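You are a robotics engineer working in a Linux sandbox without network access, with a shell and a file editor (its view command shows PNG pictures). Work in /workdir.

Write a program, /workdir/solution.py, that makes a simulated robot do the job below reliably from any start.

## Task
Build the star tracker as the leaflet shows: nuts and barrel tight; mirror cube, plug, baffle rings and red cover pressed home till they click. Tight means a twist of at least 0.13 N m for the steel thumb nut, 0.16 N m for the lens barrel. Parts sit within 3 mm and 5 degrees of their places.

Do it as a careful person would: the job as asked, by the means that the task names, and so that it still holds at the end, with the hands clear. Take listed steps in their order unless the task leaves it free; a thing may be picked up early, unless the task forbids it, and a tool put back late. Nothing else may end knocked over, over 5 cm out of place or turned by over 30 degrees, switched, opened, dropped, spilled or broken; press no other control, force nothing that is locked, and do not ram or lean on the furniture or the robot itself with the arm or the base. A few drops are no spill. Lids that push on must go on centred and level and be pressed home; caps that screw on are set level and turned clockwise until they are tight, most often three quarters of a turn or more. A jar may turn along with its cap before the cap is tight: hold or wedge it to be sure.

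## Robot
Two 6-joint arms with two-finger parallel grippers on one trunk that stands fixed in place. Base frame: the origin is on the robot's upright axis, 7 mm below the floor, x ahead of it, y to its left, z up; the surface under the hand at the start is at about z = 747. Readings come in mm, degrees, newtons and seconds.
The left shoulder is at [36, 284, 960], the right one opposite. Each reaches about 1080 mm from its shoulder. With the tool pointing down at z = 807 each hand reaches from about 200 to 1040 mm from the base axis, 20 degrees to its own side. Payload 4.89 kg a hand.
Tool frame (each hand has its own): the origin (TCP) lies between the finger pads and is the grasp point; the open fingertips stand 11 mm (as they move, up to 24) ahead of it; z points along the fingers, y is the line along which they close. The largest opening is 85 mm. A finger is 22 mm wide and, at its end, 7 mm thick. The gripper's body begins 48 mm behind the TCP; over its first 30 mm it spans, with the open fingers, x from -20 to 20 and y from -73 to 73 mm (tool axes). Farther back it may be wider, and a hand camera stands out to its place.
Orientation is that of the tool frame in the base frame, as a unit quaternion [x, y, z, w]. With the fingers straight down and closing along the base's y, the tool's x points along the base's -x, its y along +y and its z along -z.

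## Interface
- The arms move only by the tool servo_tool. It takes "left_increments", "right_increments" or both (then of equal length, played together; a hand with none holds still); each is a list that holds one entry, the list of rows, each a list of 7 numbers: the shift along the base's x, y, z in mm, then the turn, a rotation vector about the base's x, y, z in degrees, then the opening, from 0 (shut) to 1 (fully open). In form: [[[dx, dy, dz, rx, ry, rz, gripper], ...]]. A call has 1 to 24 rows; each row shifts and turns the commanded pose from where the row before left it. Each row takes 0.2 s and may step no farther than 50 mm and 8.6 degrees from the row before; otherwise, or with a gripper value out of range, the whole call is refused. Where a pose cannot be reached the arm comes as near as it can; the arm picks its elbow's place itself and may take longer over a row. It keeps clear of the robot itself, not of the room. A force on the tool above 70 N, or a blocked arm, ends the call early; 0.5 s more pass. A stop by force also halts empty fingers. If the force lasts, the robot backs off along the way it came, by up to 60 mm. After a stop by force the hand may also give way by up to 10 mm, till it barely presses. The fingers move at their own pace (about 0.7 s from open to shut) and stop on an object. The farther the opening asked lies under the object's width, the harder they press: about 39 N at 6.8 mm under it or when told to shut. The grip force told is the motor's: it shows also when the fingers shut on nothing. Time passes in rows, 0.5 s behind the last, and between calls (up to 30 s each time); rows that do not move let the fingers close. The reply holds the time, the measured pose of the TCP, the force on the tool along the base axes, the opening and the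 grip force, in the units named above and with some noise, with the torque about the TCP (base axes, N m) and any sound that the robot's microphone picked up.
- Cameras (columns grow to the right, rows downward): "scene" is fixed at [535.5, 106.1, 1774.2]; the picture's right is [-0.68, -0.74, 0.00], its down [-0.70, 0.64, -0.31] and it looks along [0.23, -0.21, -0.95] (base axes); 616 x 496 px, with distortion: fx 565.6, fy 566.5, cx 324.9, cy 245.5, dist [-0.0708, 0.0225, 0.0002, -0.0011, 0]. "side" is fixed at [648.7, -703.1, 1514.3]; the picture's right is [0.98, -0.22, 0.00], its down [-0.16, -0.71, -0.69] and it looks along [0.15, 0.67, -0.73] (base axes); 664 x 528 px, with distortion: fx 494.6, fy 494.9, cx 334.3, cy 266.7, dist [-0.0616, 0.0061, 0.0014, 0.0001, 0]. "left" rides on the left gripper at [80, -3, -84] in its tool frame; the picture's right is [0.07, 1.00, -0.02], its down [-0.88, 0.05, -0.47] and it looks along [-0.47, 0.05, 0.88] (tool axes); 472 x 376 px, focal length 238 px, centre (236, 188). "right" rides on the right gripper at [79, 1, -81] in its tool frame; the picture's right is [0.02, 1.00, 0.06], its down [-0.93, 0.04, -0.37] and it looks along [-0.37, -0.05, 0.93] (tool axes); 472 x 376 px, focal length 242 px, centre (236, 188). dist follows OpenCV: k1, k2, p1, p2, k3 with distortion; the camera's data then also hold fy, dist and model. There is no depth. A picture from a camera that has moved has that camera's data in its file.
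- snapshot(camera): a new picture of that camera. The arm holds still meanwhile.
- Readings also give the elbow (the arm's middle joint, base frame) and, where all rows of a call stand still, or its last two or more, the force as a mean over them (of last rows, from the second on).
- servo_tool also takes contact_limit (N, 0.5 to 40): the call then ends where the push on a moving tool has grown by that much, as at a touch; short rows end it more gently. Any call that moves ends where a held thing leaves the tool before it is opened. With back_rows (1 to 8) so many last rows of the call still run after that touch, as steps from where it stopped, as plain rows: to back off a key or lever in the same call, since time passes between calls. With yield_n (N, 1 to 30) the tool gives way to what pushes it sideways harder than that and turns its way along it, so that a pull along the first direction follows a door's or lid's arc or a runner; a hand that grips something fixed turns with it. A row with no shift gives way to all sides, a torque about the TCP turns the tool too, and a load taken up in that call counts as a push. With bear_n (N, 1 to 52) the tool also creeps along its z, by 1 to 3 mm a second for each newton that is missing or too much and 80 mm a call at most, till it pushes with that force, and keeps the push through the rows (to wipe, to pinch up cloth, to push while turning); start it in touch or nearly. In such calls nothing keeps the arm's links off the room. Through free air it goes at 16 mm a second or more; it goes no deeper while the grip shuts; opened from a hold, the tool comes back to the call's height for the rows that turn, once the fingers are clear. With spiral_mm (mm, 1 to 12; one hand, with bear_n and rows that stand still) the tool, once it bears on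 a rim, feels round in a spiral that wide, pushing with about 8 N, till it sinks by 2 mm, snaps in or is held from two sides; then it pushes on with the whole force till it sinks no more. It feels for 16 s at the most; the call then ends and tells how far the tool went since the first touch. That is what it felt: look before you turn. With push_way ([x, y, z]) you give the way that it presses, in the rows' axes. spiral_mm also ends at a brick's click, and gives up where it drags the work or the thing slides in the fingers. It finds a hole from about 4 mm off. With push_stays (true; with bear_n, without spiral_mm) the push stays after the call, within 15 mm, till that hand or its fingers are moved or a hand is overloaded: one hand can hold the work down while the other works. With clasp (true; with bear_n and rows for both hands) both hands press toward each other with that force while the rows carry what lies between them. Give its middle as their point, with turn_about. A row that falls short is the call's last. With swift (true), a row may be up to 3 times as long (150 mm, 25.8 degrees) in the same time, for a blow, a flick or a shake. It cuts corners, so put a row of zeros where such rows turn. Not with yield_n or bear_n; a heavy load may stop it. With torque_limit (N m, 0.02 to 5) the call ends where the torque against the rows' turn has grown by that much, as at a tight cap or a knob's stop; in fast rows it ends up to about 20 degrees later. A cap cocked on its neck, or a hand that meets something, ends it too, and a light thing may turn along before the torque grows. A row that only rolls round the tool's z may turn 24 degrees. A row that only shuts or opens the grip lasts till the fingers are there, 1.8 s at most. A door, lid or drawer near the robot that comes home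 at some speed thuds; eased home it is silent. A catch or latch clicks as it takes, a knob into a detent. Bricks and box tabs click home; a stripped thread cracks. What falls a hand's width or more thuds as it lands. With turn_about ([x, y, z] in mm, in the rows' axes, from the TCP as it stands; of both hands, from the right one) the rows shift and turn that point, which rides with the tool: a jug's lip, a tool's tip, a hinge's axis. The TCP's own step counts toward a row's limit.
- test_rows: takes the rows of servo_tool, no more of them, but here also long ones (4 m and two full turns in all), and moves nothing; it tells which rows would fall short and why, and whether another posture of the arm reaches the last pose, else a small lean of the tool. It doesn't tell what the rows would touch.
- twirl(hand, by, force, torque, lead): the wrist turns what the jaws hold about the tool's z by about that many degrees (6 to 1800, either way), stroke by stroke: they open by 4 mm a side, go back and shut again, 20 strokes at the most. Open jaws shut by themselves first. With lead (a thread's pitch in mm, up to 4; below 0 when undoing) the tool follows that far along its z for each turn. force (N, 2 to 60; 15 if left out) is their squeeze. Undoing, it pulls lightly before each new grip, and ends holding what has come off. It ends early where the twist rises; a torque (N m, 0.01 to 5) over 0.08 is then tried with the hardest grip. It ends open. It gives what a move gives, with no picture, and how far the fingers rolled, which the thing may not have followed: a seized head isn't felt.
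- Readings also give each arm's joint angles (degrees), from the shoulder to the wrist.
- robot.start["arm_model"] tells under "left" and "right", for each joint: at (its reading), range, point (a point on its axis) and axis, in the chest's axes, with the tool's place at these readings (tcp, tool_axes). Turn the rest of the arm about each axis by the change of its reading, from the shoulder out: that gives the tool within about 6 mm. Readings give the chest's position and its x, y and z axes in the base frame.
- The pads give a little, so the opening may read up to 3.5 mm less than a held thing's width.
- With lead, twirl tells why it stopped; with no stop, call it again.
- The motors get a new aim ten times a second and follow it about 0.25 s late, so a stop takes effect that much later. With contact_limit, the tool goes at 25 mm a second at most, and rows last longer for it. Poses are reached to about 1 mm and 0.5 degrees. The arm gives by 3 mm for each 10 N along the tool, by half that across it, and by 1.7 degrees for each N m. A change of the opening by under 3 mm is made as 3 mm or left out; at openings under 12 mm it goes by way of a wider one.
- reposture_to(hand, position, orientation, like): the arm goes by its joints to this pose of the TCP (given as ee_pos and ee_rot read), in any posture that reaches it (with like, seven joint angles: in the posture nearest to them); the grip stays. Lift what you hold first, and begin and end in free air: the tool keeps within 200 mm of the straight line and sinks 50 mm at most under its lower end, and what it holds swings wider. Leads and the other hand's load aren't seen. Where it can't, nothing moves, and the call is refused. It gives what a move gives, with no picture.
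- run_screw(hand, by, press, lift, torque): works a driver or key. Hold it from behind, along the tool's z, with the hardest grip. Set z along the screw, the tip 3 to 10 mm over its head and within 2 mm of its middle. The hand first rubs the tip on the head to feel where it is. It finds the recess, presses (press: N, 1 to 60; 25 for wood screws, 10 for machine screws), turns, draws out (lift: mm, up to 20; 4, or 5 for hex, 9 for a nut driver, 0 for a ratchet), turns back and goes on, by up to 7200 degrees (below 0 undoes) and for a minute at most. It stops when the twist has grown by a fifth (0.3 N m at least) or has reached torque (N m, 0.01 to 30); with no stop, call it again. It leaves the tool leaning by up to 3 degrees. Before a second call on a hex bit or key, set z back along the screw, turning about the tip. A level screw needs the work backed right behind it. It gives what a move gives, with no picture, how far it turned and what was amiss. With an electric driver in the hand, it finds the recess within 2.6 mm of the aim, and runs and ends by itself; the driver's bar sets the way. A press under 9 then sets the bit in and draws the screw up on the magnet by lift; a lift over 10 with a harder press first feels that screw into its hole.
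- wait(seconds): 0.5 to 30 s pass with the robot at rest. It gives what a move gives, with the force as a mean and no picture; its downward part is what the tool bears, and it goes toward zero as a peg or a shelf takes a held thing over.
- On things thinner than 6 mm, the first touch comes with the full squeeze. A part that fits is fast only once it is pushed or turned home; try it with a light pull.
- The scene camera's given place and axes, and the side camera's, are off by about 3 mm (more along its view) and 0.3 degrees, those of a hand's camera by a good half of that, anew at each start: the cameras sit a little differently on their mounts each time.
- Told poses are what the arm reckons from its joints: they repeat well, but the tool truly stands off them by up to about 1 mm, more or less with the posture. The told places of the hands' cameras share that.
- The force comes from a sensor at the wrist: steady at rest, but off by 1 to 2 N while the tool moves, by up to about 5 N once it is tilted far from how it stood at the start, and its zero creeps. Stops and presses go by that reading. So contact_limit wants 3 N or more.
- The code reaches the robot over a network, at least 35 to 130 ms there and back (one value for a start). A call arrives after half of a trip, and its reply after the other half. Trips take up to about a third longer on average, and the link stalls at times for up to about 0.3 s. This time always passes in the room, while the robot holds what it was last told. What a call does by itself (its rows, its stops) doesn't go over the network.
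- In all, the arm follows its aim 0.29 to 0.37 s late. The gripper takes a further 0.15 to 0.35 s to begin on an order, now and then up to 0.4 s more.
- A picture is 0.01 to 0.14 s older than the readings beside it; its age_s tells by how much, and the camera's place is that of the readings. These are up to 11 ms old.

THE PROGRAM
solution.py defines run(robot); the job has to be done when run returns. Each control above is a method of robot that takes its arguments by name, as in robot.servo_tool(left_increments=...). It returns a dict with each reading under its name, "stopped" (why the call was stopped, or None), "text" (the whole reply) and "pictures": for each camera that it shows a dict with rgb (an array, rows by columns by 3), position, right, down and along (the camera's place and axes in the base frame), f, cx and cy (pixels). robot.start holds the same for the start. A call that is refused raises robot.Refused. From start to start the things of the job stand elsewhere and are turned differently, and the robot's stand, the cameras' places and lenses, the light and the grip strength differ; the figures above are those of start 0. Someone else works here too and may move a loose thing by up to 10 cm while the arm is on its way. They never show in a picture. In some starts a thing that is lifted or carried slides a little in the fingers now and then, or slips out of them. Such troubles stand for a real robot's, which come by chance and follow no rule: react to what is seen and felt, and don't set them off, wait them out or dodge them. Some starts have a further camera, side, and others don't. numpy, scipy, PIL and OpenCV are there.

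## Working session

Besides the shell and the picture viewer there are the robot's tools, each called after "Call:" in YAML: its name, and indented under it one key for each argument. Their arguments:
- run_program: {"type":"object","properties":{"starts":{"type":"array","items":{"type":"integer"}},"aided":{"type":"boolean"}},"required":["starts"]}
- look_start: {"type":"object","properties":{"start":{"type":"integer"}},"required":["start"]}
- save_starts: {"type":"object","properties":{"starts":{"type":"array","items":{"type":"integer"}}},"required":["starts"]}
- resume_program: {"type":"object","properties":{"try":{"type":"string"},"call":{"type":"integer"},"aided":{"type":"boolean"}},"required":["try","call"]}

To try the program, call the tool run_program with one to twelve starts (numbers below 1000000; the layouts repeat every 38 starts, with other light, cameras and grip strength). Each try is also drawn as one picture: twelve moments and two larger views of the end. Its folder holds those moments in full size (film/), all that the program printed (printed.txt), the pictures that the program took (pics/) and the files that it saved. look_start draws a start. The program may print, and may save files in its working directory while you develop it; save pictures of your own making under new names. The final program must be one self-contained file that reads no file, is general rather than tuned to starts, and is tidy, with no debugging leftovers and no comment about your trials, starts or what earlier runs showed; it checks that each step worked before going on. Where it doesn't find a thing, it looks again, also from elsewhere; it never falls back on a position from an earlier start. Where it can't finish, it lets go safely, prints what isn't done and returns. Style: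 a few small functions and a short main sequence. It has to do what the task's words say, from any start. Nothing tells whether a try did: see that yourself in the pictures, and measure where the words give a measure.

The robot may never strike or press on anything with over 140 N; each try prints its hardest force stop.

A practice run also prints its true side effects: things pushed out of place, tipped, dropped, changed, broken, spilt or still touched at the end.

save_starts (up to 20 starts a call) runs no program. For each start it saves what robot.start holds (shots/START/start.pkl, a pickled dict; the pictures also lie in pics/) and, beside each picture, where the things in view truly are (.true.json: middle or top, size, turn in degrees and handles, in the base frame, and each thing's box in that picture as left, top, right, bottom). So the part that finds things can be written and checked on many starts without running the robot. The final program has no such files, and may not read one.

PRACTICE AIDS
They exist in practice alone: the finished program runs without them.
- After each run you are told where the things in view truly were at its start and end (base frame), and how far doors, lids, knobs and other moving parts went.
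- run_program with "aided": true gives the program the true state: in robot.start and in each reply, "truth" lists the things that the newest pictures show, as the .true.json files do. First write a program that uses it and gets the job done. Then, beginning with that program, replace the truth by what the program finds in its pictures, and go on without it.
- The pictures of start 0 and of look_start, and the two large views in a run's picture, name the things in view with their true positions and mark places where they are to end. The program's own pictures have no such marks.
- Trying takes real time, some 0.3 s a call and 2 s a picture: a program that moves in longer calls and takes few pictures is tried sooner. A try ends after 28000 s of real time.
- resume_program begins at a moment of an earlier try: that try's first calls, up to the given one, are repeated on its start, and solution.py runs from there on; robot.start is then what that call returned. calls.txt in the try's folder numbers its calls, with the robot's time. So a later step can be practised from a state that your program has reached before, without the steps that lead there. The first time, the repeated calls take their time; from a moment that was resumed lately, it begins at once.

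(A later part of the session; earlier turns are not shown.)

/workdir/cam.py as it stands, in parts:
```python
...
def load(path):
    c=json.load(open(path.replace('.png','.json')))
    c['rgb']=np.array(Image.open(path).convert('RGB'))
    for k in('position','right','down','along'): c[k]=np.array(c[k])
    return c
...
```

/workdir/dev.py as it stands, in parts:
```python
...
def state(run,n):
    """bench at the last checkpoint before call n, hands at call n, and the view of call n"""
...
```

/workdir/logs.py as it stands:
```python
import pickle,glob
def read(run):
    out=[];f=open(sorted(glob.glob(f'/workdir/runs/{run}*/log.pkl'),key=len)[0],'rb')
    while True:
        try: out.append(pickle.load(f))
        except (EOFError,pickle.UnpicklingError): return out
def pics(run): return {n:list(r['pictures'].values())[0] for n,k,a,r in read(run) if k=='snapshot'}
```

```bash
cd /workdir && cat src/f_fitting.py; grep -n "" runs/032_start169/out.txt | sed -n 1,200p | cut -c1-220 | grep -n -i -E "blue|drop|short|reach" | head -40
```

```text
# ---------------------------------------------------------------- fitting

def seat_pose(bench, hand):
    """The tool's pose with its load in the seat, turned as little as the part allows."""
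    part, housing = hand.part, bench.housing
    poses = [hand.pose_for(housing.at(part.seat), housing.rot * turn(part.yaw + yaw))
             for yaw in range(0, 360, part.shape.period or 180)]
    return min(poses, key=lambda pose: swing(pose[1], tool(housing.yaw + 170)))


def check_load(hand, view):
    """Looks how the load sits in the fingers, and allows for it if it has slid down."""
    if not hand.has_load():
        raise Trouble(f"the {hand.part.name} slipped out")
    held = hand.held
    options = dict(shift=(0, 0.5, 2), tilt=(0.5, 2, 0.5), scale=0.02, axes=hand.rot.as_matrix().T, spans=WIDE_SPANS)
    support, seen = best_fit(held, view, AROUND[:1], **options)
    slid_support, slid = best_fit(held, view, np.outer((-3, -6), UP), **options)
    if slid_support > support + 0.15:
        support, seen = slid_support, slid
    slide = held.pos[2] - seen.pos[2]
    if support < 0.5 or slide < -2.5 or swing(seen.rot, held.rot) > 6:
        raise Trouble(f"the {hand.part.name} sits askew in the fingers")
    if slide > 2.2:
        hand.load.pos[2] += slide


def line_up(bench, hand, way):
    """Holds the load just short of its seat, which it enters along `way`; gives the tool's place at the seat."""
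    entry = hand.part.entry * bench.scale
    for _ in range(3):
        aim, rot = seat_pose(bench, hand)
        bench.travel(hand, aim - (entry + 12) * way + 12 * UP, rot)
        view = hand.view()
        check_load(hand, view)
        view.screens.append(hand.held)
        if not check_housing(bench, view):
            _, seen = best_offer(bench.photograph().find(bench.housing.shape, bench.table, bench.scale))
            bench.bodies[HOUSING.name] = seen or bench.housing
            continue
        pos, rot = seat_pose(bench, hand)
        if level_distance(pos, aim) < 15:
            for gap in (12, 7, 3):
                hand.move(pos - (entry + gap) * way, rot, 8)
            return pos
    raise Trouble("the housing is not where it was")


def dip(hand, depth):
    """Lowers the load till it bears; gives the level way from its axis to where it bears."""
    force, torque = hand.force, hand.torque
    hand.touch((depth - 4 - hand.pos[2]) * UP)
    hand.press(8)
    torque = hand.torque - torque - np.cross(hand.held.pos - hand.pos, hand.force - force) / 1000
    return unit(np.cross(UP, torque))


def lower_into_seat(bench, hand):
    """Finds the seat by touch. The baffle would not stand a push from the side, so there the load is only dipped."""
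    part, aim = hand.part, line_up(bench, hand, -UP)
    depth, clear = aim[2] + part.proud * bench.scale, aim[2] + part.entry * bench.scale + 3

    def is_in():
        return hand.pos[2] < depth + 2.5 or bench.clicked

    caught = dip(hand, depth)
    for _ in range(6 * (part in BAFFLE)):
        if not is_in():
            aim = aim - 0.6 * caught
            hand.move(np.r_[aim[:2], max(clear, hand.pos[2] + 2)], step=5)
            caught = dip(hand, depth)
    if not is_in():
        hand.press(20 if part.clicks else 10, -UP, spiral_mm=3)
        hand.press(8)
    if not is_in() or not hand.has_load():
        hand.move(np.r_[hand.pos[:2], max(clear, hand.pos[2]) + 3], step=5)
        raise Trouble(f"the {part.name} did not go in")


def stroke(hand, angle, rate, **options):
    """Grips, turns clockwise and lets go; gives whether the twist rose to its limit, and the twist borne at rest."""
    gap = hand.opening
    hand.roll(min(angle, 158 - hand.posture(hand.pos, hand.rot)[2]), 22)
    hand.jaws(0)
    stopped = hand.roll(-angle, rate, **options)
    wound = hand.torque[2]
    hand.jaws(gap)
    return "torque" in (stopped or ""), wound - hand.torque[2]


def screw_down(bench, hand, part):
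    """Runs a part down its thread quickly, then tightens it slowly; tells whether it ends tight."""
    grip = part.grips[0]
    hand.jaws(grip.width * bench.scale + 8)
    hand.move(*grip_pose(bench.seated, grip, hand.yaw, 0), step=8)
    if not any(stroke(hand, 315, 20, torque_limit=SNUG)[0] for _ in range(14)):
        return False
    stroke(hand, 50, 3, torque_limit=TIGHT)
    firm = any(stroke(hand, 30, 2, torque_limit=limit)[0] for limit in (TIGHT, part.twist + 0.02))
    # A stopped stroke swings back a little, so short plain ones come last.
    return any(stroke(hand, 4, 2)[1] > part.twist + 0.015 for _ in range(4)) or firm


def press_home(bench, hand, part):
    """Rests the fingertips on a seated part and presses if it has not clicked; gives how much too high it stood."""
    width = part.grips[0].width
    height = max(solid.high for solid in part.shape.solids if abs(2 * solid.half[1] - width) < 1)
    opening = 0 if part in (CUBE, COVER) else max(12, width * bench.scale - (8 if part is MOUNT else 13))
    top = bench.seated.at([0, 0, height]) + tip_lead(opening) * UP
    hand.move(np.r_[top[:2], max(top[2], hand.pos[2] + height - part.grips[0].tip) + 7], step=10)
    hand.jaws(opening)
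    hand.touch(top - 5 * UP - hand.pos, step=2)
    excess = hand.pos[2] - top[2]
    for force in TIP_PRESSES:
        if part.clicks and not bench.clicked and -3 < hand.pos[2] - top[2] < 7:
            hand.press(force)
    hand.opening += 4
    hand.move(hand.pos + 15 * UP, step=15)
    return excess


def set_in(bench, hand, part):
    """Puts the load into its seat from above and lets go of it."""
    lower_into_seat(bench, hand)
    sliding = hand.pos[2] - 7
    for force in GRIP_PRESSES:
        if part.clicks and not bench.clicked and hand.pos[2] > sliding:
            hand.press(force)
    if part.twist:
        hand.roll(-90, 15, torque_limit=0.1)
    hand.relax()
    release(bench, hand)


def release(bench, hand):
    seat = np.r_[hand.held.pos[:2], bench.housing.at(hand.part.seat)[2]]
    bench.fitter, bench.seated = hand, Body(hand.part.shape, seat, bench.housing.rot, bench.scale)
    hand.part = None
    hand.jaws(hand.width + 8)


def push_plug(bench, hand, way):
    """Pushes the plug, straight and ever harder, while the other hand backs the housing; then lets go."""
    backer, unloaded = bench.hands[1], hand.force
    backer.opening = 24
    bench.travel(backer, *backing_pose(bench.housing, 6))
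    backer.touch(-9 * way, 3, 1)
    hand.touch(12 * way, 3, 1)
    for force in PLUG_PRESSES:
        if not bench.clicked:
            aside = hand.force - unloaded
            hand.press(force, way, 0.25 * (aside - (aside @ way) * way))
    hand.relax()
    backer.move(backer.pos + 10 * way)
    bench.park(but=hand)
    release(bench, hand)
    hand.move(hand.pos + 50 * UP, step=10)


def plug_in(bench, hand, part):
    way = heading(bench.housing.yaw + part.yaw)
    line_up(bench, hand, way)
    push_plug(bench, hand, way)


def plug_in_again(bench, hand, part):
    """Grips a plug that has not clicked afresh; pushes it on if it is half in, else lines it up anew."""
    grip, hand.opening = part.grips[0], FULL_OPENING
    bench.lose(part, bench.seated.pos)
    bench.seated = None
    bench.travel(hand, bench.housing.at(part.seat) + 90 * UP, hand.rot)
    view = hand.view()
    check_housing(bench, view)
    seat = Body(part.shape, bench.housing.at(part.seat), turn(bench.housing.yaw + part.yaw), bench.scale)
    support, body = best_fit(seat, view, np.outer((0, -3, -6, -9), (1, 0, 0)))
    if support < 0.5:
        raise Trouble("the plug is not at its socket")
    width = grip.width * bench.scale
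    seize(bench, part, body, Grasp(0, hand, *grip_pose(body, grip, seat.yaw, 0), width, width + 10, True))
    if level_distance(body.pos, seat.pos) < 4.5:
        return push_plug(bench, hand, heading(seat.yaw))
    hand.move(hand.pos - 12 * heading(seat.yaw), step=3)
    return plug_in(bench, hand, part)


def take_back(bench, hand, part, excess):
    """Takes a part that sits too high out of its seat again."""
    body, bench.seated = bench.seated.carried(excess * UP, turn(0)), None
    width = part.grips[0].width * bench.scale
    hand.roll(-150 - hand.posture(hand.pos, hand.rot)[2], 22)
    grasp = Grasp(0, hand, *grip_pose(body, part.grips[0], body.yaw + 90 * np.ceil((hand.yaw - body.yaw) / 90), 0),
                  width, width + 12, True)
    seize(bench, part, body, grasp)
    if part.twist:
        hand.roll(150 - hand.posture(hand.pos, hand.rot)[2], 15)
    if hand.touch(8 * UP):
        release(bench, hand)


def make_fast(bench, hand, part):
    """Screws or presses a part in its seat home; tells whether it is there and holds."""
    tight = not part.twist or screw_down(bench, hand, part)
    excess = press_home(bench, hand, part)
    if part.clicks and bench.clicked:
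        return True
    if excess > 1.8:
        take_back(bench, hand, part, excess)
    elif excess < -2.5:
        bench.seated = None
    return tight and -2.5 < excess < (0.7 if part.clicks else 1.8)


def build_in(bench, part):
    if bench.seated is None:
        hand = fetch(bench, part)
        (plug_in if part is PLUG else set_in)(bench, hand, part)
    elif part is PLUG and not bench.clicked:
        plug_in_again(bench, bench.fitter, part)
    if not (bench.clicked if part is PLUG else make_fast(bench, bench.fitter, part)):
        raise Trouble(f"the {part.name} is not home")
    bench.seated, bench.snags = None, []
    for hand in bench.hands:
        hand.clicks = 0
    bench.housing.shape = Shape(360, *bench.housing.shape.solids, *(s.moved(*part.seat) for s in part.shape.solids))


def recover(bench):
    """Empties the hands and lifts them clear; what they held is looked at afresh."""
    for hand in bench.hands:
        if hand.resting:
            continue
        hand.play([STILL])
        part, near = hand.part, hand.pos
        if hand.has_load() and hand.held.pos[2] > bench.table + 5:
            near = put_aside(bench, hand)
        else:
            hand.part = None
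            hand.jaws(hand.width + 8)
            hand.move(hand.pos + 30 * UP, step=10)
        if part is not None:
            bench.lose(part, near)


def attempt(bench, step, *arguments):
    for _ in range(ATTEMPTS):
        try:
            step(bench, *arguments)
            return True
        except Trouble as trouble:
            print("Trying again:", trouble)
        try:
            recover(bench)
        except Trouble as trouble:
            print("While letting go:", trouble)
    return False


def run(robot):
    bench = Bench(robot)
    if attempt(bench, set_up):
        while bench.to_do and attempt(bench, build_in, bench.to_do[0]):
            bench.to_do.pop(0)
    attempt(bench, Bench.park)
    missing = ", ".join(part.name for part in bench.to_do)
    print(f"Not done: {missing}" if missing else "The star tracker is built.")
124:124:[255 600s] spot  blue lens cell  [813.8 326.2 745.3] 15  -> 0.43 [812.9 325.9 745.3]/0.0 
137:137:[275 631s] spot  blue lens cell  [830.  399.1 745.3] 15  -> 0.43 [829.9 398.4 745.3]/0.0 
141:141:Trying again: the DROP green lens cell
149:149:[314 721s] spot  blue lens cell  [796.8 180.  741. ] 15  -> 0.42 [797.1 179.1 741. ]/0.0 
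159:159:[332 748s] ===== blue lens cell 19:29:49 cpu 100
160:160:[332 748s] plan_grasp  blue lens cell  -> left c1.0 [802.1 258.1 775.5] [ 0.  0. 75.] o12 True 
161:161:[334 752s] spot  blue lens cell  [802.1 258.1 745.3] 15  -> 0.88 [802.5 257.7 745.3]/-0.0 
163:163:[334 752s] plan_grasp  blue lens cell  -> left c0.5 [802.5 257.7 775.5] [ 0.  0. 75.] o12 True 
164:164:[338 758s] seize  blue lens cell [802.5 257.7 745.3]/75.0 left c0.5 [802.5 257.7 775.5] [ 0.  0. 75.] o12 True  -> l[802.3 257.2 775.6]w35.3 
165:165:Trying again: the DROP blue lens cell
166:166:[352 784s] examine  blue lens cell [782.5 -78.2 848.8]  -> 0.74 [783.8 -80.5 744.5]/-0.2/L7 
167:167:[352 784s] plan_grasp  blue lens cell  -> left c19.6 [782.7 -83.8 776.3] [   5.9  -16.  -180.4] o12 False 
168:168:[357 805s] seize  blue lens cell [783.8 -80.5 744.5]/-0.2/L7 left c19.6 [782.7 -83.8 776.3] [   5.9  -16.  -180.4] o12 False  -> l[782.8 -83.8 776.8]w35.7 
169:169:Trying again: the left arm fell short: out of reach
170:170:While letting go: the left arm fell short: stopped in row 4 (left hand): the force on the tool passed its limit at 93 N (the readings are from after the stop); the commanded pose is now the measured one
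171:171:[371 836s] examine  blue lens cell [783.8 -80.5 744.5]  -> 0.18 [ 735.6 -165.1  754.4]/14.0/L55 
172:172:[382 872s] examine  blue lens cell [736.  -46.4 745.3]  -> 0.15 [ 736.2 -159.4  759.1]/0.4/L65 
173:173:[391 902s] examine  blue lens cell [ 718.  -273.6  745.3]  -> 0.33 [ 734.  -168.2  760.9]/-17.9/L71 
174:174:[401 932s] examine  blue lens cell [ 742.8 -230.   745.3]  -> 0.22 [ 734.3 -169.9  761. ]/23.2/L70 
175:175:[410 962s] examine  blue lens cell [965.6 -59.4 745.3]  -> 0.18 [892.8 -68.7 763.8]/-4.3/L63 
177:177:[422 1000s] examine  blue lens cell [940.8 -56.2 745.3]  -> 0.50 [ 916.9 -158.7  799.4]/179.0/L140 
178:178:[435 1040s] examine  blue lens cell [831.7 356.2 741. ]  -> 0.00 [855.9 441.2 768.6]/65.1/L177 
179:179:[444 1070s] examine  blue lens cell [ 836.3 -172.7  741. ]  -> 0.34 [899.6 -66.3 750.7]/-1.2/L41 
180:180:Trying again: the blue lens cell cannot be seen
181:181:[456 1105s] examine  blue lens cell [783.8 -80.5 744.5]  -> 0.21 [ 735.6 -165.   754.4]/13.9/L55 
182:182:[467 1141s] examine  blue lens cell [736.  -45.4 745.3]  -> 0.16 [ 736.  -158.7  759.1]/0.3/L65 
183:183:[476 1173s] examine  blue lens cell [948.4 -63.4 745.3]  -> 0.18 [912.6 -66.7 758.1]/0.4/L63 
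184:184:[487 1205s] examine  blue lens cell [ 742.8 -230.   745.3]  -> 0.22 [ 734.3 -170.1  761.4]/22.9/L70 
185:185:[499 1244s] examine  blue lens cell [ 721.2 -203.4  745.3]  -> 0.18 [ 731.3 -187.1  761.8]/38.0/L78 
186:186:[510 1279s] examine  blue lens cell [831.7 356.2 741. ]  -> 0.00 [856.  441.2 768.7]/65.1/L176 
187:187:[519 1308s] examine  blue lens cell [ 836.3 -172.7  741. ]  -> 0.33 [900.2 -66.3 750.8]/-1.2/L41 
188:188:Trying again: the blue lens cell cannot be seen
189:189:[531 1341s] examine  blue lens cell [783.8 -80.5 744.5]  -> 0.21 [ 740.2 -194.5  763.8]/-0.4/L55 
190:190:[542 1376s] examine  blue lens cell [736.  -45.  745.3]  -> 0.17 [ 736.2 -158.4  759.4]/0.4/L66 
191:191:[551 1406s] examine  blue lens cell [948.4 -63.  745.3]  -> 0.20 [900.7 -66.1 758.7]/0.5/L63 
192:192:[562 1438s] examine  blue lens cell [ 742.8 -230.   745.3]  -> 0.23 [ 734.3 -169.9  761.7]/22.5/L70 
193:193:[574 1477s] examine  blue lens cell [ 720.8 -203.   745.3]  -> 0.16 [ 730.5 -201.8  763.3]/38.6/L79 
194:194:[585 1512s] examine  blue lens cell [831.7 356.2 741. ]  -> 0.00 [856.1 441.3 768.9]/65.1/L176 
195:195:[594 1542s] examine  blue lens cell [ 836.3 -172.7  741. ]  -> 0.32 [899.9 -66.6 751.1]/-1.2/L41 
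196:196:Trying again: the blue lens cell cannot be seen
```

```bash
cd /workdir && ls runs/032_start169 runs/032_start169/film | head -40; ls runs/032_start169/pics | grep -E "^3(4|5|6)" ; cat calls.py; python3 - <<'E'
import pickle
L=pickle.load(open('runs/032_start169/log.pkl','rb'))
print(type(L),len(L))
for i in (358,359,360,361):
    e=L[i-1]
    print(i, e if len(str(e))<1500 else str(e)[-1500:])
E
grep -l "out of reach" runs/*/out.txt | head -20
```

```text
runs/032_start169:
calls.txt
film
film.png
log.pkl
out.txt
pics
printed.txt
solution.py
state0.pkl
state1032.pkl
state146.pkl
state204.pkl
state229.pkl
state253.pkl
state273.pkl
state332.pkl
state48.pkl
state68.pkl
state88.pkl

runs/032_start169/film:
00_0s.png
01_97s.png
02_226s.png
03_354s.png
04_546s.png
05_947s.png
06_1122s.png
07_1508s.png
08_1785s.png
09_2146s.png
10_2715s.png
11_2952s.png
341_left.json
341_left.png
353_left.json
353_left.png
361_left.json
361_left.png
"""calls.py run first last"""
import sys,numpy as np
from logs import read
np.set_printoptions(precision=1,suppress=True,linewidth=170)
L=read(sys.argv[1]); last={}
for n,k,a,r in L:
    h='right' if 'right_increments' in a and 'left_increments' not in a or a.get('hand')=='right' else 'left'
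    if h+'_ee_pos' in r:
        p=np.array(r[h+'_ee_pos'])
        if int(sys.argv[2])<=n<=int(sys.argv[3]):
            rows=np.array(a.get(h+'_increments',[[[0]*7]])[0])
            print(n,r['clock'],h[0],k[:5],len(rows),'cmd',rows[:,:6].sum(0),'err',p-last.get(h,p)-rows[:,:3].sum(0),'at',p,'F',r[h+'_ft_force'],'Tz',r[h+'_ft_torque'][2],'w',r[h+'_grip_width'],*[f'{x[:4]}={y}' for x,y in a.items() if 'incre' not in x and x!='push_way'],(r['stopped'] or '')[:60],r.get('heard',''))
        for g in('left','right'): last[g]=np.array(r[g+'_ee_pos'])
    elif int(sys.argv[2])<=n<=int(sys.argv[3]): print(n,k,r.get('heard',''))
<class 'tuple'> 4
runs/009_start1/out.txt
runs/012_start0/out.txt
runs/012_start5/out.txt
runs/014_start18/out.txt
runs/014_start31/out.txt
runs/016_start18/out.txt
runs/016_start31/out.txt
runs/016_start4/out.txt
runs/019_start35/out.txt
runs/020_start42/out.txt
runs/020_start45/out.txt
runs/021_start48/out.txt
runs/022_start49/out.txt
runs/024_start137/out.txt
runs/032_start169/out.txtTraceback (most recent call last):
  File "<stdin>", line 5, in <module>
IndexError: tuple index out of range
```

View /workdir/runs/032_start169/pics/361_left.png

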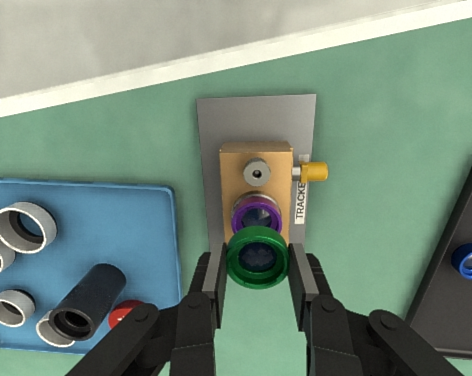

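```bash
cd /workdir && python3 - <<'E'
from logs import read
import glob,re,collections
L=read('032_start169')
for n,k,a,r in L:
    if n in (358,359,360,361): print(n, r['text'][:400].replace('\n',' | '),'\n')
C=collections.Counter()
for run in ['019_start35','020_start42','020_start45','021_start48','022_start49','024_start137','016_start4']:
    try: L=read(run)
    except Exception as e: print(run,e); continue
    for n,k,a,r in L:
        t=r.get('text','')
        if 'reach' in t or 'short' in t:
            print(run,n,[l for l in t.split('\n') if 'reach' in l or 'short' in l][:2])
E
grep -h "fell short" runs/0{19,2*,3*}_*/out.txt | cut -c1-150 | sort | uniq -c | sort -rn | head -20; grep -n "housing" runs/032_start169/out.txt | cut -c1-200 | head -20
```

```text
358 clock: 806.2 | left_ee_pos: [782.8, -83.8, 797.1] | left_ee_rot: [0.989, -0.003, 0.14, -0.052] | left_ft_force: [-0.3, 0.4, -1.1] | left_ft_torque: [-0.04, -0.1, -0.06] | left_grip_width: 35.7 | left_gripper_force: 50.0 | left_joint angles: [29.7, 61.4, 0.0, 51.9, 124.6, 103.1, -151.9] | left_elbow: [381.0, 228.9, 1164.0] | right_ee_pos: [450.2, -549.6, 1000.5] | right_ee_rot: [0.001, 1.0, 0.001, 0.001] | right_ft_forc 

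359 clock: 808.8 | left_ee_pos: [819.6, -131.8, 827.9] | left_ee_rot: [0.993, 0.006, 0.116, -0.008] | left_ft_force: [-9.8, 12.7, 56.5] | left_ft_torque: [0.8, 0.15, 0.16] | left_grip_width: 34.6 | left_gripper_force: 48.5 | left_joint angles: [29.7, 71.2, 0.0, 26.7, 108.9, 97.5, -150.4] | left_elbow: [406.1, 215.1, 1097.1] | right_ee_pos: [448.5, -549.1, 1001.5] | right_ee_rot: [0.001, 1.0, 0.0, 0.002] | right_ft_force: [ 

360 clock: 809.8 | left_ee_pos: [819.8, -131.9, 827.9] | left_ee_rot: [0.993, 0.005, 0.116, -0.008] | left_ft_force: [-8.9, 11.9, 56.2] | left_mean force: [-9.22, 12.15, 56.27] | left_ft_torque: [0.82, 0.13, 0.12] | left_grip_width: 34.6 | left_gripper_force: 48.8 | left_joint angles: [29.7, 71.3, 0.0, 26.6, 108.8, 97.4, -150.4] | left_elbow: [406.1, 215.1, 1096.1] | right_ee_pos: [448.5, -549.1, 1001.4] | right_ee_rot: [0 

361 clock: 811.2 | left_ee_pos: [820.1, -132.2, 828.0] | left_ee_rot: [0.993, 0.006, 0.115, -0.012] | left_ft_force: [-3.8, 2.3, 6.5] | left_ft_torque: [0.05, -0.09, 0.01] | left_grip_width: 34.6 | left_gripper_force: 48.9 | left_joint angles: [29.8, 71.4, 0.0, 26.2, 108.3, 97.7, -150.2] | left_elbow: [406.0, 214.0, 1096.0] | right_ee_pos: [449.7, -549.6, 1000.7] | right_ee_rot: [0.001, 1.0, 0.001, 0.001] | right_ft_force: 

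      2 Trying again: the right arm fell short: stopped in row 8 (right hand): the held thing left the tool; the commanded pose is now the measured one
      2 Trying again: the left arm fell short: stopped in row 7 (left hand): the held thing left the tool; the commanded pose is now the measured one
      2 Trying again: the left arm fell short: out of reach
      1 While letting go: the left arm fell short: stopped in row 4 (left hand): the force on the tool passed its limit at 93 N (the readings are from after t
      1 Trying again: the right arm fell short: stopped in row 7 (right hand): the held thing left the tool; the commanded pose is now the measured one
      1 Trying again: the right arm fell short: stopped in row 12 (right hand): the held thing left the tool; the commanded pose is now the measured one
      1 Trying again: the right arm fell short: stopped in row 11 (right hand): the held thing left the tool; the commanded pose is now the measured one
      1 Trying again: the left arm fell short: stopped in row 9 (left hand): the held thing left the tool; the commanded pose is now the measured one
      1 Trying again: the left arm fell short: stopped in row 8 (left hand): the held thing left the tool; the commanded pose is now the measured one
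      1 Trying again: the left arm fell short: stopped in row 5 (left hand): the held thing left the tool; the commanded pose is now the measured one
      1 Trying again: the left arm fell short: stopped in row 3 (left hand): the held thing left the tool; the commanded pose is now the measured one
      1 Trying again: the left arm fell short: stopped in row 20 (left hand): the held thing left the tool; the commanded pose is now the measured one
      1 Trying again: the left arm fell short: stopped in row 18 (left hand): the held thing left the tool; the commanded pose is now the measured one
      1 Trying again: the left arm fell short: stopped in row 14 (left hand): the held thing left the tool; the commanded pose is now the measured one
      1 Trying again: the left arm fell short: stopped in row 11 (left hand): the held thing left the tool; the commanded pose is now the measured one
2:[3 8s] plan_grasp  housing  -> left c2.9 [707.4  89.8 782.4] [  0.   0. -84.] o12 True 
12:[7 40s] plan_grasp  housing  -> left c2.9 [714.2  87.7 782.4] [  0.   0. -84.] o12 True 
22:[11 71s] plan_grasp  housing  -> left c0.9 [710.4  90.4 782.4] [  0.   0. -84.] o12 True 
32:[13 80s] plan_grasp  housing  -> left c0.5 [710.   90.1 783.5] [  0.    0.  -84.8] o12 True 
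33:[18 105s] seize  housing [710.   90.1 743.2]/95.2 left c0.5 [710.   90.1 783.5] [  0.    0.  -84.8] o20 True {'tolerance': 7} -> l[710.3  90.1 784.4]w54.9 
```

```bash
cd /workdir && python3 - <<'E'
import json,glob,numpy as np
from PIL import Image
fs=sorted(glob.glob('runs/032_start169/pics/*_left.json'),key=lambda f:int(f.split('/')[-1].split('_')[0]))
sel=[]
for f in fs:
    d=json.load(open(f)); p=np.array(d['position'])
    if np.hypot(p[0]-782,p[1]+78)<100: sel.append(f); print(f,p)
    if len(sel)==4: break
im=Image.new('RGB',(944,752))
for i,f in enumerate(sel): im.paste(Image.open(f.replace('.json','.png')),((i%2)*472,(i//2)*376))
im.save('/tmp/m1.png')
from logs import read
L=read('032_start169')
for n,k,a,r in L:
    if n in (359,): print(n, r['text'][400:].replace('\n',' | '),'\n')
E
```

```text
runs/032_start169/pics/056_left.json [752.7 -30.8 940.4]
runs/032_start169/pics/387_left.json [ 793.  -161.7  938.8]
runs/032_start169/pics/389_left.json [ 702.  -101.9  923. ]
runs/032_start169/pics/391_left.json [745.1  -2.3 929.3]
359 -0.6, 0.0, 0.4] | right_ft_torque: [0.01, -0.1, -0.02] | right_grip_width: 84.7 | right_gripper_force: 0.0 | right_joint angles: [-37.5, -10.8, 0.0, 120.9, 110.2, 89.9, -37.3] | right_elbow: [1.2, -365.8, 1377.1] | left joints allow a turn about the tool's z of: [20.0, -320.0] | chest position: [-1.4, 0.2, 960.1] | chest axes: [[1.0, 0.0, 0.0018], [0.0, 1.0, -0.0005], [-0.0018, 0.0005, 1.0]] 
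```

View /tmp/m1.png

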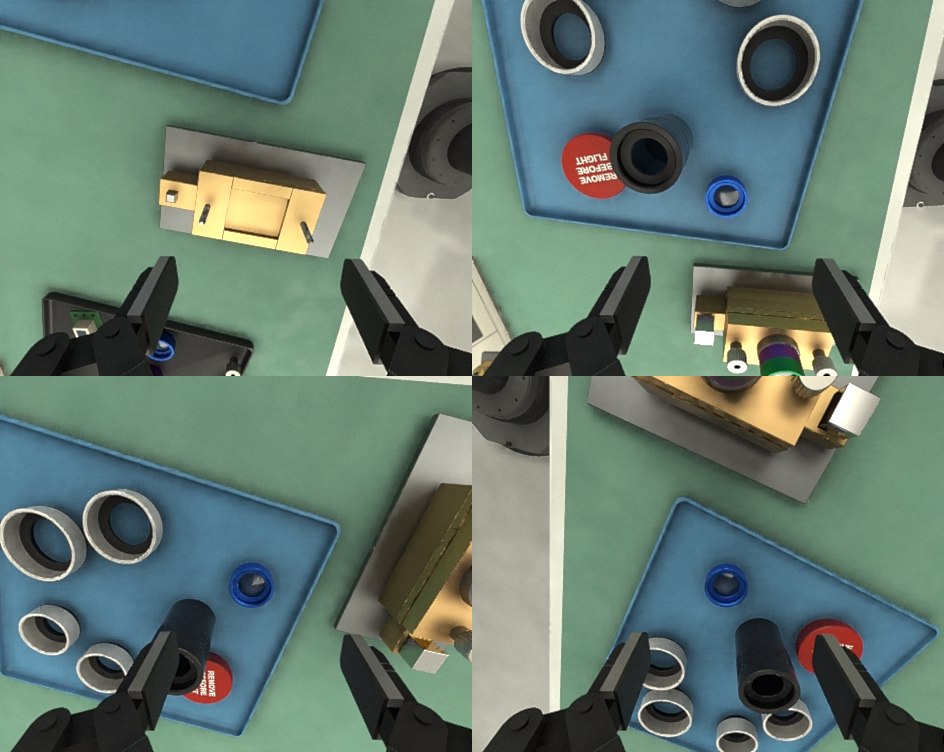

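```bash
cd /workdir && cat dev.py | head -40; python3 - <<'E'
from dev import *
for n in (48,332):
    b=state('032_start169',n)
    if isinstance(b,tuple): b=b[0]
    for k,v in b.bodies.items(): print(n,k,v.pos.round(0))
E
sed -n 1,60p runs/032_start169/out.txt | cut -c1-170
```

```text
"""common dev prelude: exec(open('dev.py').read())"""
import sys,json,glob
exec(''.join(open(f).read() for f in sorted(glob.glob('/workdir/src/*.py')))+open('/workdir/harness.py').read())
from cam import load,montage
from logs import read
FITLOG=()
def state(run,n):
    """bench at the last checkpoint before call n, hands at call n, and the view of call n"""
    global REC
    d=sorted(glob.glob(f'/workdir/runs/{run}*'),key=len)[0]; L=read(run)
    k=max(m for m in (int(f.split('state')[-1][:-4]) for f in glob.glob(d+'/state*.pkl')) if m<=n)
    b=Loader(open(f'{d}/state{k}.pkl','rb')).load()[2]; v=h=None
    for m,kind,a,r in L:
        if m>n: break
        for g in b.hands:
            if g.name+'_increments' in a: g.reply=r
        if kind=='snapshot':
            h=next((g for g in b.hands if g.name==a['camera']),None); p=r['pictures'][a['camera']]
            if a['camera'] in L[0][3].get('pictures',{}): p={**p,'rgb':np.clip(p['rgb']*white_balance(L[0][3]['pictures'][a['camera']]),0,255)}
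            v=View(p,h.trim,[Body(gripper_shape(h.width),h.pos,h.rot)]) if h else View(p,b.scene_trim)
    return b,h,v
def overlay(v,bodies,half=40,k=6,centre=None):
    c=np.round(v.project(bodies[0].pos if centre is None else centre)).astype(int); M=np.array([[k,0,k*(half-c[0])],[0,k,k*(half-c[1])]],float)
    im=cv2.warpAffine(np.array(v.picture['rgb'],np.uint8),M,(2*half*k,2*half*k),flags=cv2.INTER_CUBIC)
    for B in bodies:
        P=B.at(B.shape.edges(B.local(v.eye),1.5)[0]); P=P[v.sees(P)]
        for q in v.project(P): cv2.circle(im,tuple((M@[*q,1]).astype(int)),1,(255,0,255),-1)
    return im
if os.path.exists('/workdir/v/b.png'): os.remove('/workdir/v/b.png')
48 lens mount [917. 414. 745.]
48 red cover [ 890. -103.  745.]
48 smallest baffle ring [ 867. -247.  745.]
48 small baffle ring [ 899. -196.  745.]
48 large baffle ring [ 757. -184.  745.]
48 largest baffle ring [ 784. -245.  745.]
48 detector board [894. 252. 745.]
48 purple lens cell [816. 324. 745.]
48 green lens cell [833. 396. 745.]
48 blue lens cell [804. 256. 745.]
48 red lens cell [860. 441. 745.]
48 lens barrel [757. -79. 745.]
48 plug [762. 466. 745.]
48 far thumb nut [714. 274. 745.]
48 near thumb nut [722. 326. 745.]
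48 mirror cube [775. 382. 745.]
48 housing [731.  51. 741.]
332 red cover [ 890. -103.  745.]
332 smallest baffle ring [ 867. -247.  745.]
332 small baffle ring [ 899. -196.  745.]
332 large baffle ring [ 757. -184.  745.]
332 largest baffle ring [ 784. -245.  745.]
332 blue lens cell [802. 258. 745.]
332 red lens cell [858. 444. 745.]
332 lens barrel [757. -79. 745.]
332 housing [728.  49. 741.]
[0 0s] ===== set_up 19:13:41 cpu 0
[3 8s] plan_grasp  housing  -> left c2.9 [707.4  89.8 782.4] [  0.   0. -84.] o12 True 
[5 19s] spot  H  [707.4  89.8 718. ] 35  -> 0.39 [703.8  89.1 718. ]/94.7 
[5 19s] spot  H  [707.4  89.8 726. ] 35  -> 0.31 [703.6  93.9 726. ]/92.9 
[5 19s] spot  H  [707.4  89.8 734. ] 35  -> 0.42 [709.8  81.5 734. ]/95.7 
[5 19s] spot  H  [707.4  89.8 742. ] 35  -> 0.67 [709.9  90.  742. ]/95.1 
[5 19s] spot  H  [707.4  89.8 750. ] 35  -> 0.48 [710.5  96.7 750. ]/95.1 
[5 19s] spot  H  [707.4  89.8 758. ] 35  -> 0.33 [711.7 104.4 758. ]/95.2 
[5 19s] spot  H  [707.4  89.8 766. ] 35  -> 0.26 [710.9 110.9 766. ]/92.8 
[5 19s] spot  H  [707.4  89.8 774. ] 35  -> 0.21 [701.  122.9 774. ]/87.9 
[5 19s] MEASURE [707.4  89.8 742. ]/96.0 [709.9  90.1 743.1]/95.2 0.9340836012861736
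[7 40s] plan_grasp  housing  -> left c2.9 [714.2  87.7 782.4] [  0.   0. -84.] o12 True 
[9 51s] spot  H  [714.2  87.7 718. ] 35  -> 0.34 [704.9  89.5 718. ]/94.1 
[9 51s] spot  H  [714.2  87.7 726. ] 35  -> 0.28 [704.6  88.  726. ]/88.8 
[9 51s] spot  H  [714.2  87.7 734. ] 35  -> 0.39 [708.4  81.1 734. ]/95.1 
[9 51s] spot  H  [714.2  87.7 742. ] 35  -> 0.67 [710.1  88.9 742. ]/95.2 
[9 51s] spot  H  [714.2  87.7 750. ] 35  -> 0.51 [711.1  96.3 750. ]/94.9 
[9 51s] spot  H  [714.2  87.7 758. ] 35  -> 0.35 [711.8 103.6 758. ]/95.6 
[9 51s] spot  H  [714.2  87.7 766. ] 35  -> 0.21 [705.8 122.8 766. ]/107.7 
[9 51s] spot  H  [714.2  87.7 774. ] 35  -> 0.26 [701.5 124.8 774. ]/93.4 
[9 51s] MEASURE [714.2  87.7 742. ]/96.0 [710.   89.9 743.2]/95.3 0.902555910543131
[11 71s] plan_grasp  housing  -> left c0.9 [710.4  90.4 782.4] [  0.   0. -84.] o12 True 
[13 80s] spot  H  [710.4  90.4 718. ] 35  -> 0.35 [705.4  89.6 718. ]/94.3 
[13 80s] spot  H  [710.4  90.4 726. ] 35  -> 0.30 [718.6  89.2 726. ]/99.2 
[13 80s] spot  H  [710.4  90.4 734. ] 35  -> 0.38 [708.   81.2 734. ]/95.5 
[13 80s] spot  H  [710.4  90.4 742. ] 35  -> 0.63 [710.  90. 742.]/95.1 
[13 80s] spot  H  [710.4  90.4 750. ] 35  -> 0.51 [710.8  96.4 750. ]/95.0 
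[13 80s] spot  H  [710.4  90.4 758. ] 35  -> 0.33 [711.3 103.9 758. ]/95.4 
[13 80s] spot  H  [710.4  90.4 766. ] 35  -> 0.20 [696.8 123.5 766. ]/88.3 
[13 80s] spot  H  [710.4  90.4 774. ] 35  -> 0.25 [702.2 125.6 774. ]/94.3 
[13 80s] MEASURE [710.4  90.4 742. ]/96.0 [710.   90.1 743.2]/95.2 0.9028662420382165
[13 80s] plan_grasp  housing  -> left c0.5 [710.   90.1 783.5] [  0.    0.  -84.8] o12 True 
[18 105s] seize  housing [710.   90.1 743.2]/95.2 left c0.5 [710.   90.1 783.5] [  0.    0.  -84.8] o20 True {'tolerance': 7} -> l[710.3  90.1 784.4]w54.9 
[18 105s] best map_parts [708.4  91.5 739.3]/95.1 d [0.6 0.1 0. ] [ 0.   0.  -0.9] sup 0.89
[18 105s] survey    ->  {'detector board': '[894.2 252.  743.6]/102.9', 'lens mount': '[917.3 414.  743.6]/92.0', 'far thumb nut': '[713.5 273.6 743.6]/0.0', 'near thumb 
[18 105s] work_place   -> [732.   50.4 739.3]/180.0 
[23 132s] set_down  l[730.9  51.1 814.3]w67.2 [732.   50.4 739.3] 180.00  ->  
[27 138s] feel_height  l[733.4  50.4 802.5]w38.5  ->  
[38 164s] fit calibrate [731.1  51.3 741. ]/-179.8 d [-2.3  0.8  0. ] [0.  0.  0.1] sup 0.88 (array([ 0.7, -1. , -2.4]), np.float64(0.9803571428571428))
[48 189s] fit calibrate [731.2  51.4 741. ]/-180.0 d [0.1 0.1 0. ] [ 0.   0.  -0.1] sup 0.89 (array([ 0.4, -1.6, -2.9]), np.float64(0.9803571428571428))
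[48 189s] ===== detector board 19:19:47 cpu 83
[48 189s] plan_grasp  detector board  -> left c0.9 [894.2 252.  775.8] [  0.    0.  -77.1] o12 True 
[50 193s] spot  detector board  [894.2 252.  745.3] 15  -> 0.93 [892.9 254.4 745.3]/103.3 
[50 193s] plan_grasp  detector board  -> left c0.5 [892.9 254.4 775.8] [  0.    0.  -76.7] o12 True 
[54 199s] seize  detector board [892.9 254.4 745.3]/103.3 left c0.5 [892.9 254.4 775.8] [  0.    0.  -76.7] o12 True  -> l[892.6 255.  776.2]w17.5 
[57 204s] best check_load [731.3  51.  804.6]/-179.7/L1 d [-0.   0.   0.4] [-0.1  0.4  0.2] sup 0.82
[57 204s] best check_load [731.3  51.1 804.5]/-179.7 d [-0.   0.   0.3] [-0.1  0.   0.2] sup 0.89
[60 207s] line_up  l[730.2  51.2 814.9]w17.5 [-0. -0. -1.]  -> [730.3  51.2 806.4] 
[62 211s] press l[730.5  51.2 806.6]w17.5 8  ->  [ 0.1 -1.2  7.7] [0.09, 0.11, 0.02]
[62 211s] dip l[730.5  51.2 806.6]w17.5 806.41  -> [-0.7  0.7  0. ] 
[68 219s] press_home  l[731.   51.4 828.2]w16.4 detector board  -> -0.27 
[68 219s] ===== lens mount 19:20:13 cpu 83
[68 219s] plan_grasp  lens mount  -> left c6.1 [917.3 414.  768.7] [ 0.  0. 92.] o6 True 
[70 224s] spot  lens mount  [917.3 414.  745.3] 15  -> 0.80 [915.6 415.5 745.3]/91.7 
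[70 224s] plan_grasp  lens mount  -> left c4.9 [915.6 415.5 768.7] [ 0.   0.  91.7] o6 True 
[74 231s] seize  lens mount [915.6 415.5 745.3]/91.7 left c4.9 [915.6 415.5 768.7] [ 0.   0.  91.7] o6 True  -> l[915.5 415.5 769.1]w50.8 
[77 237s] best check_load [730.2  51.  830.3]/0.1 d [0.  0.  0.8] [-0.1 -0.4  0.1] sup 0.78
[77 237s] best check_load [730.2  51.  829.8]/-0.0/L1 d [0.  0.1 0.4] [-0.1 -1.1 -0. ] sup 0.53
[80 241s] line_up  l[731.   50.6 832.6]w50.8 [-0. -0. -1.]  -> [731.   50.9 804.2] 
[82 246s] press l[731.4  50.5 804.3]w50.8 8  ->  [-0.2 -0.8  5.9] [0.2, 0.12, 0.01]
```

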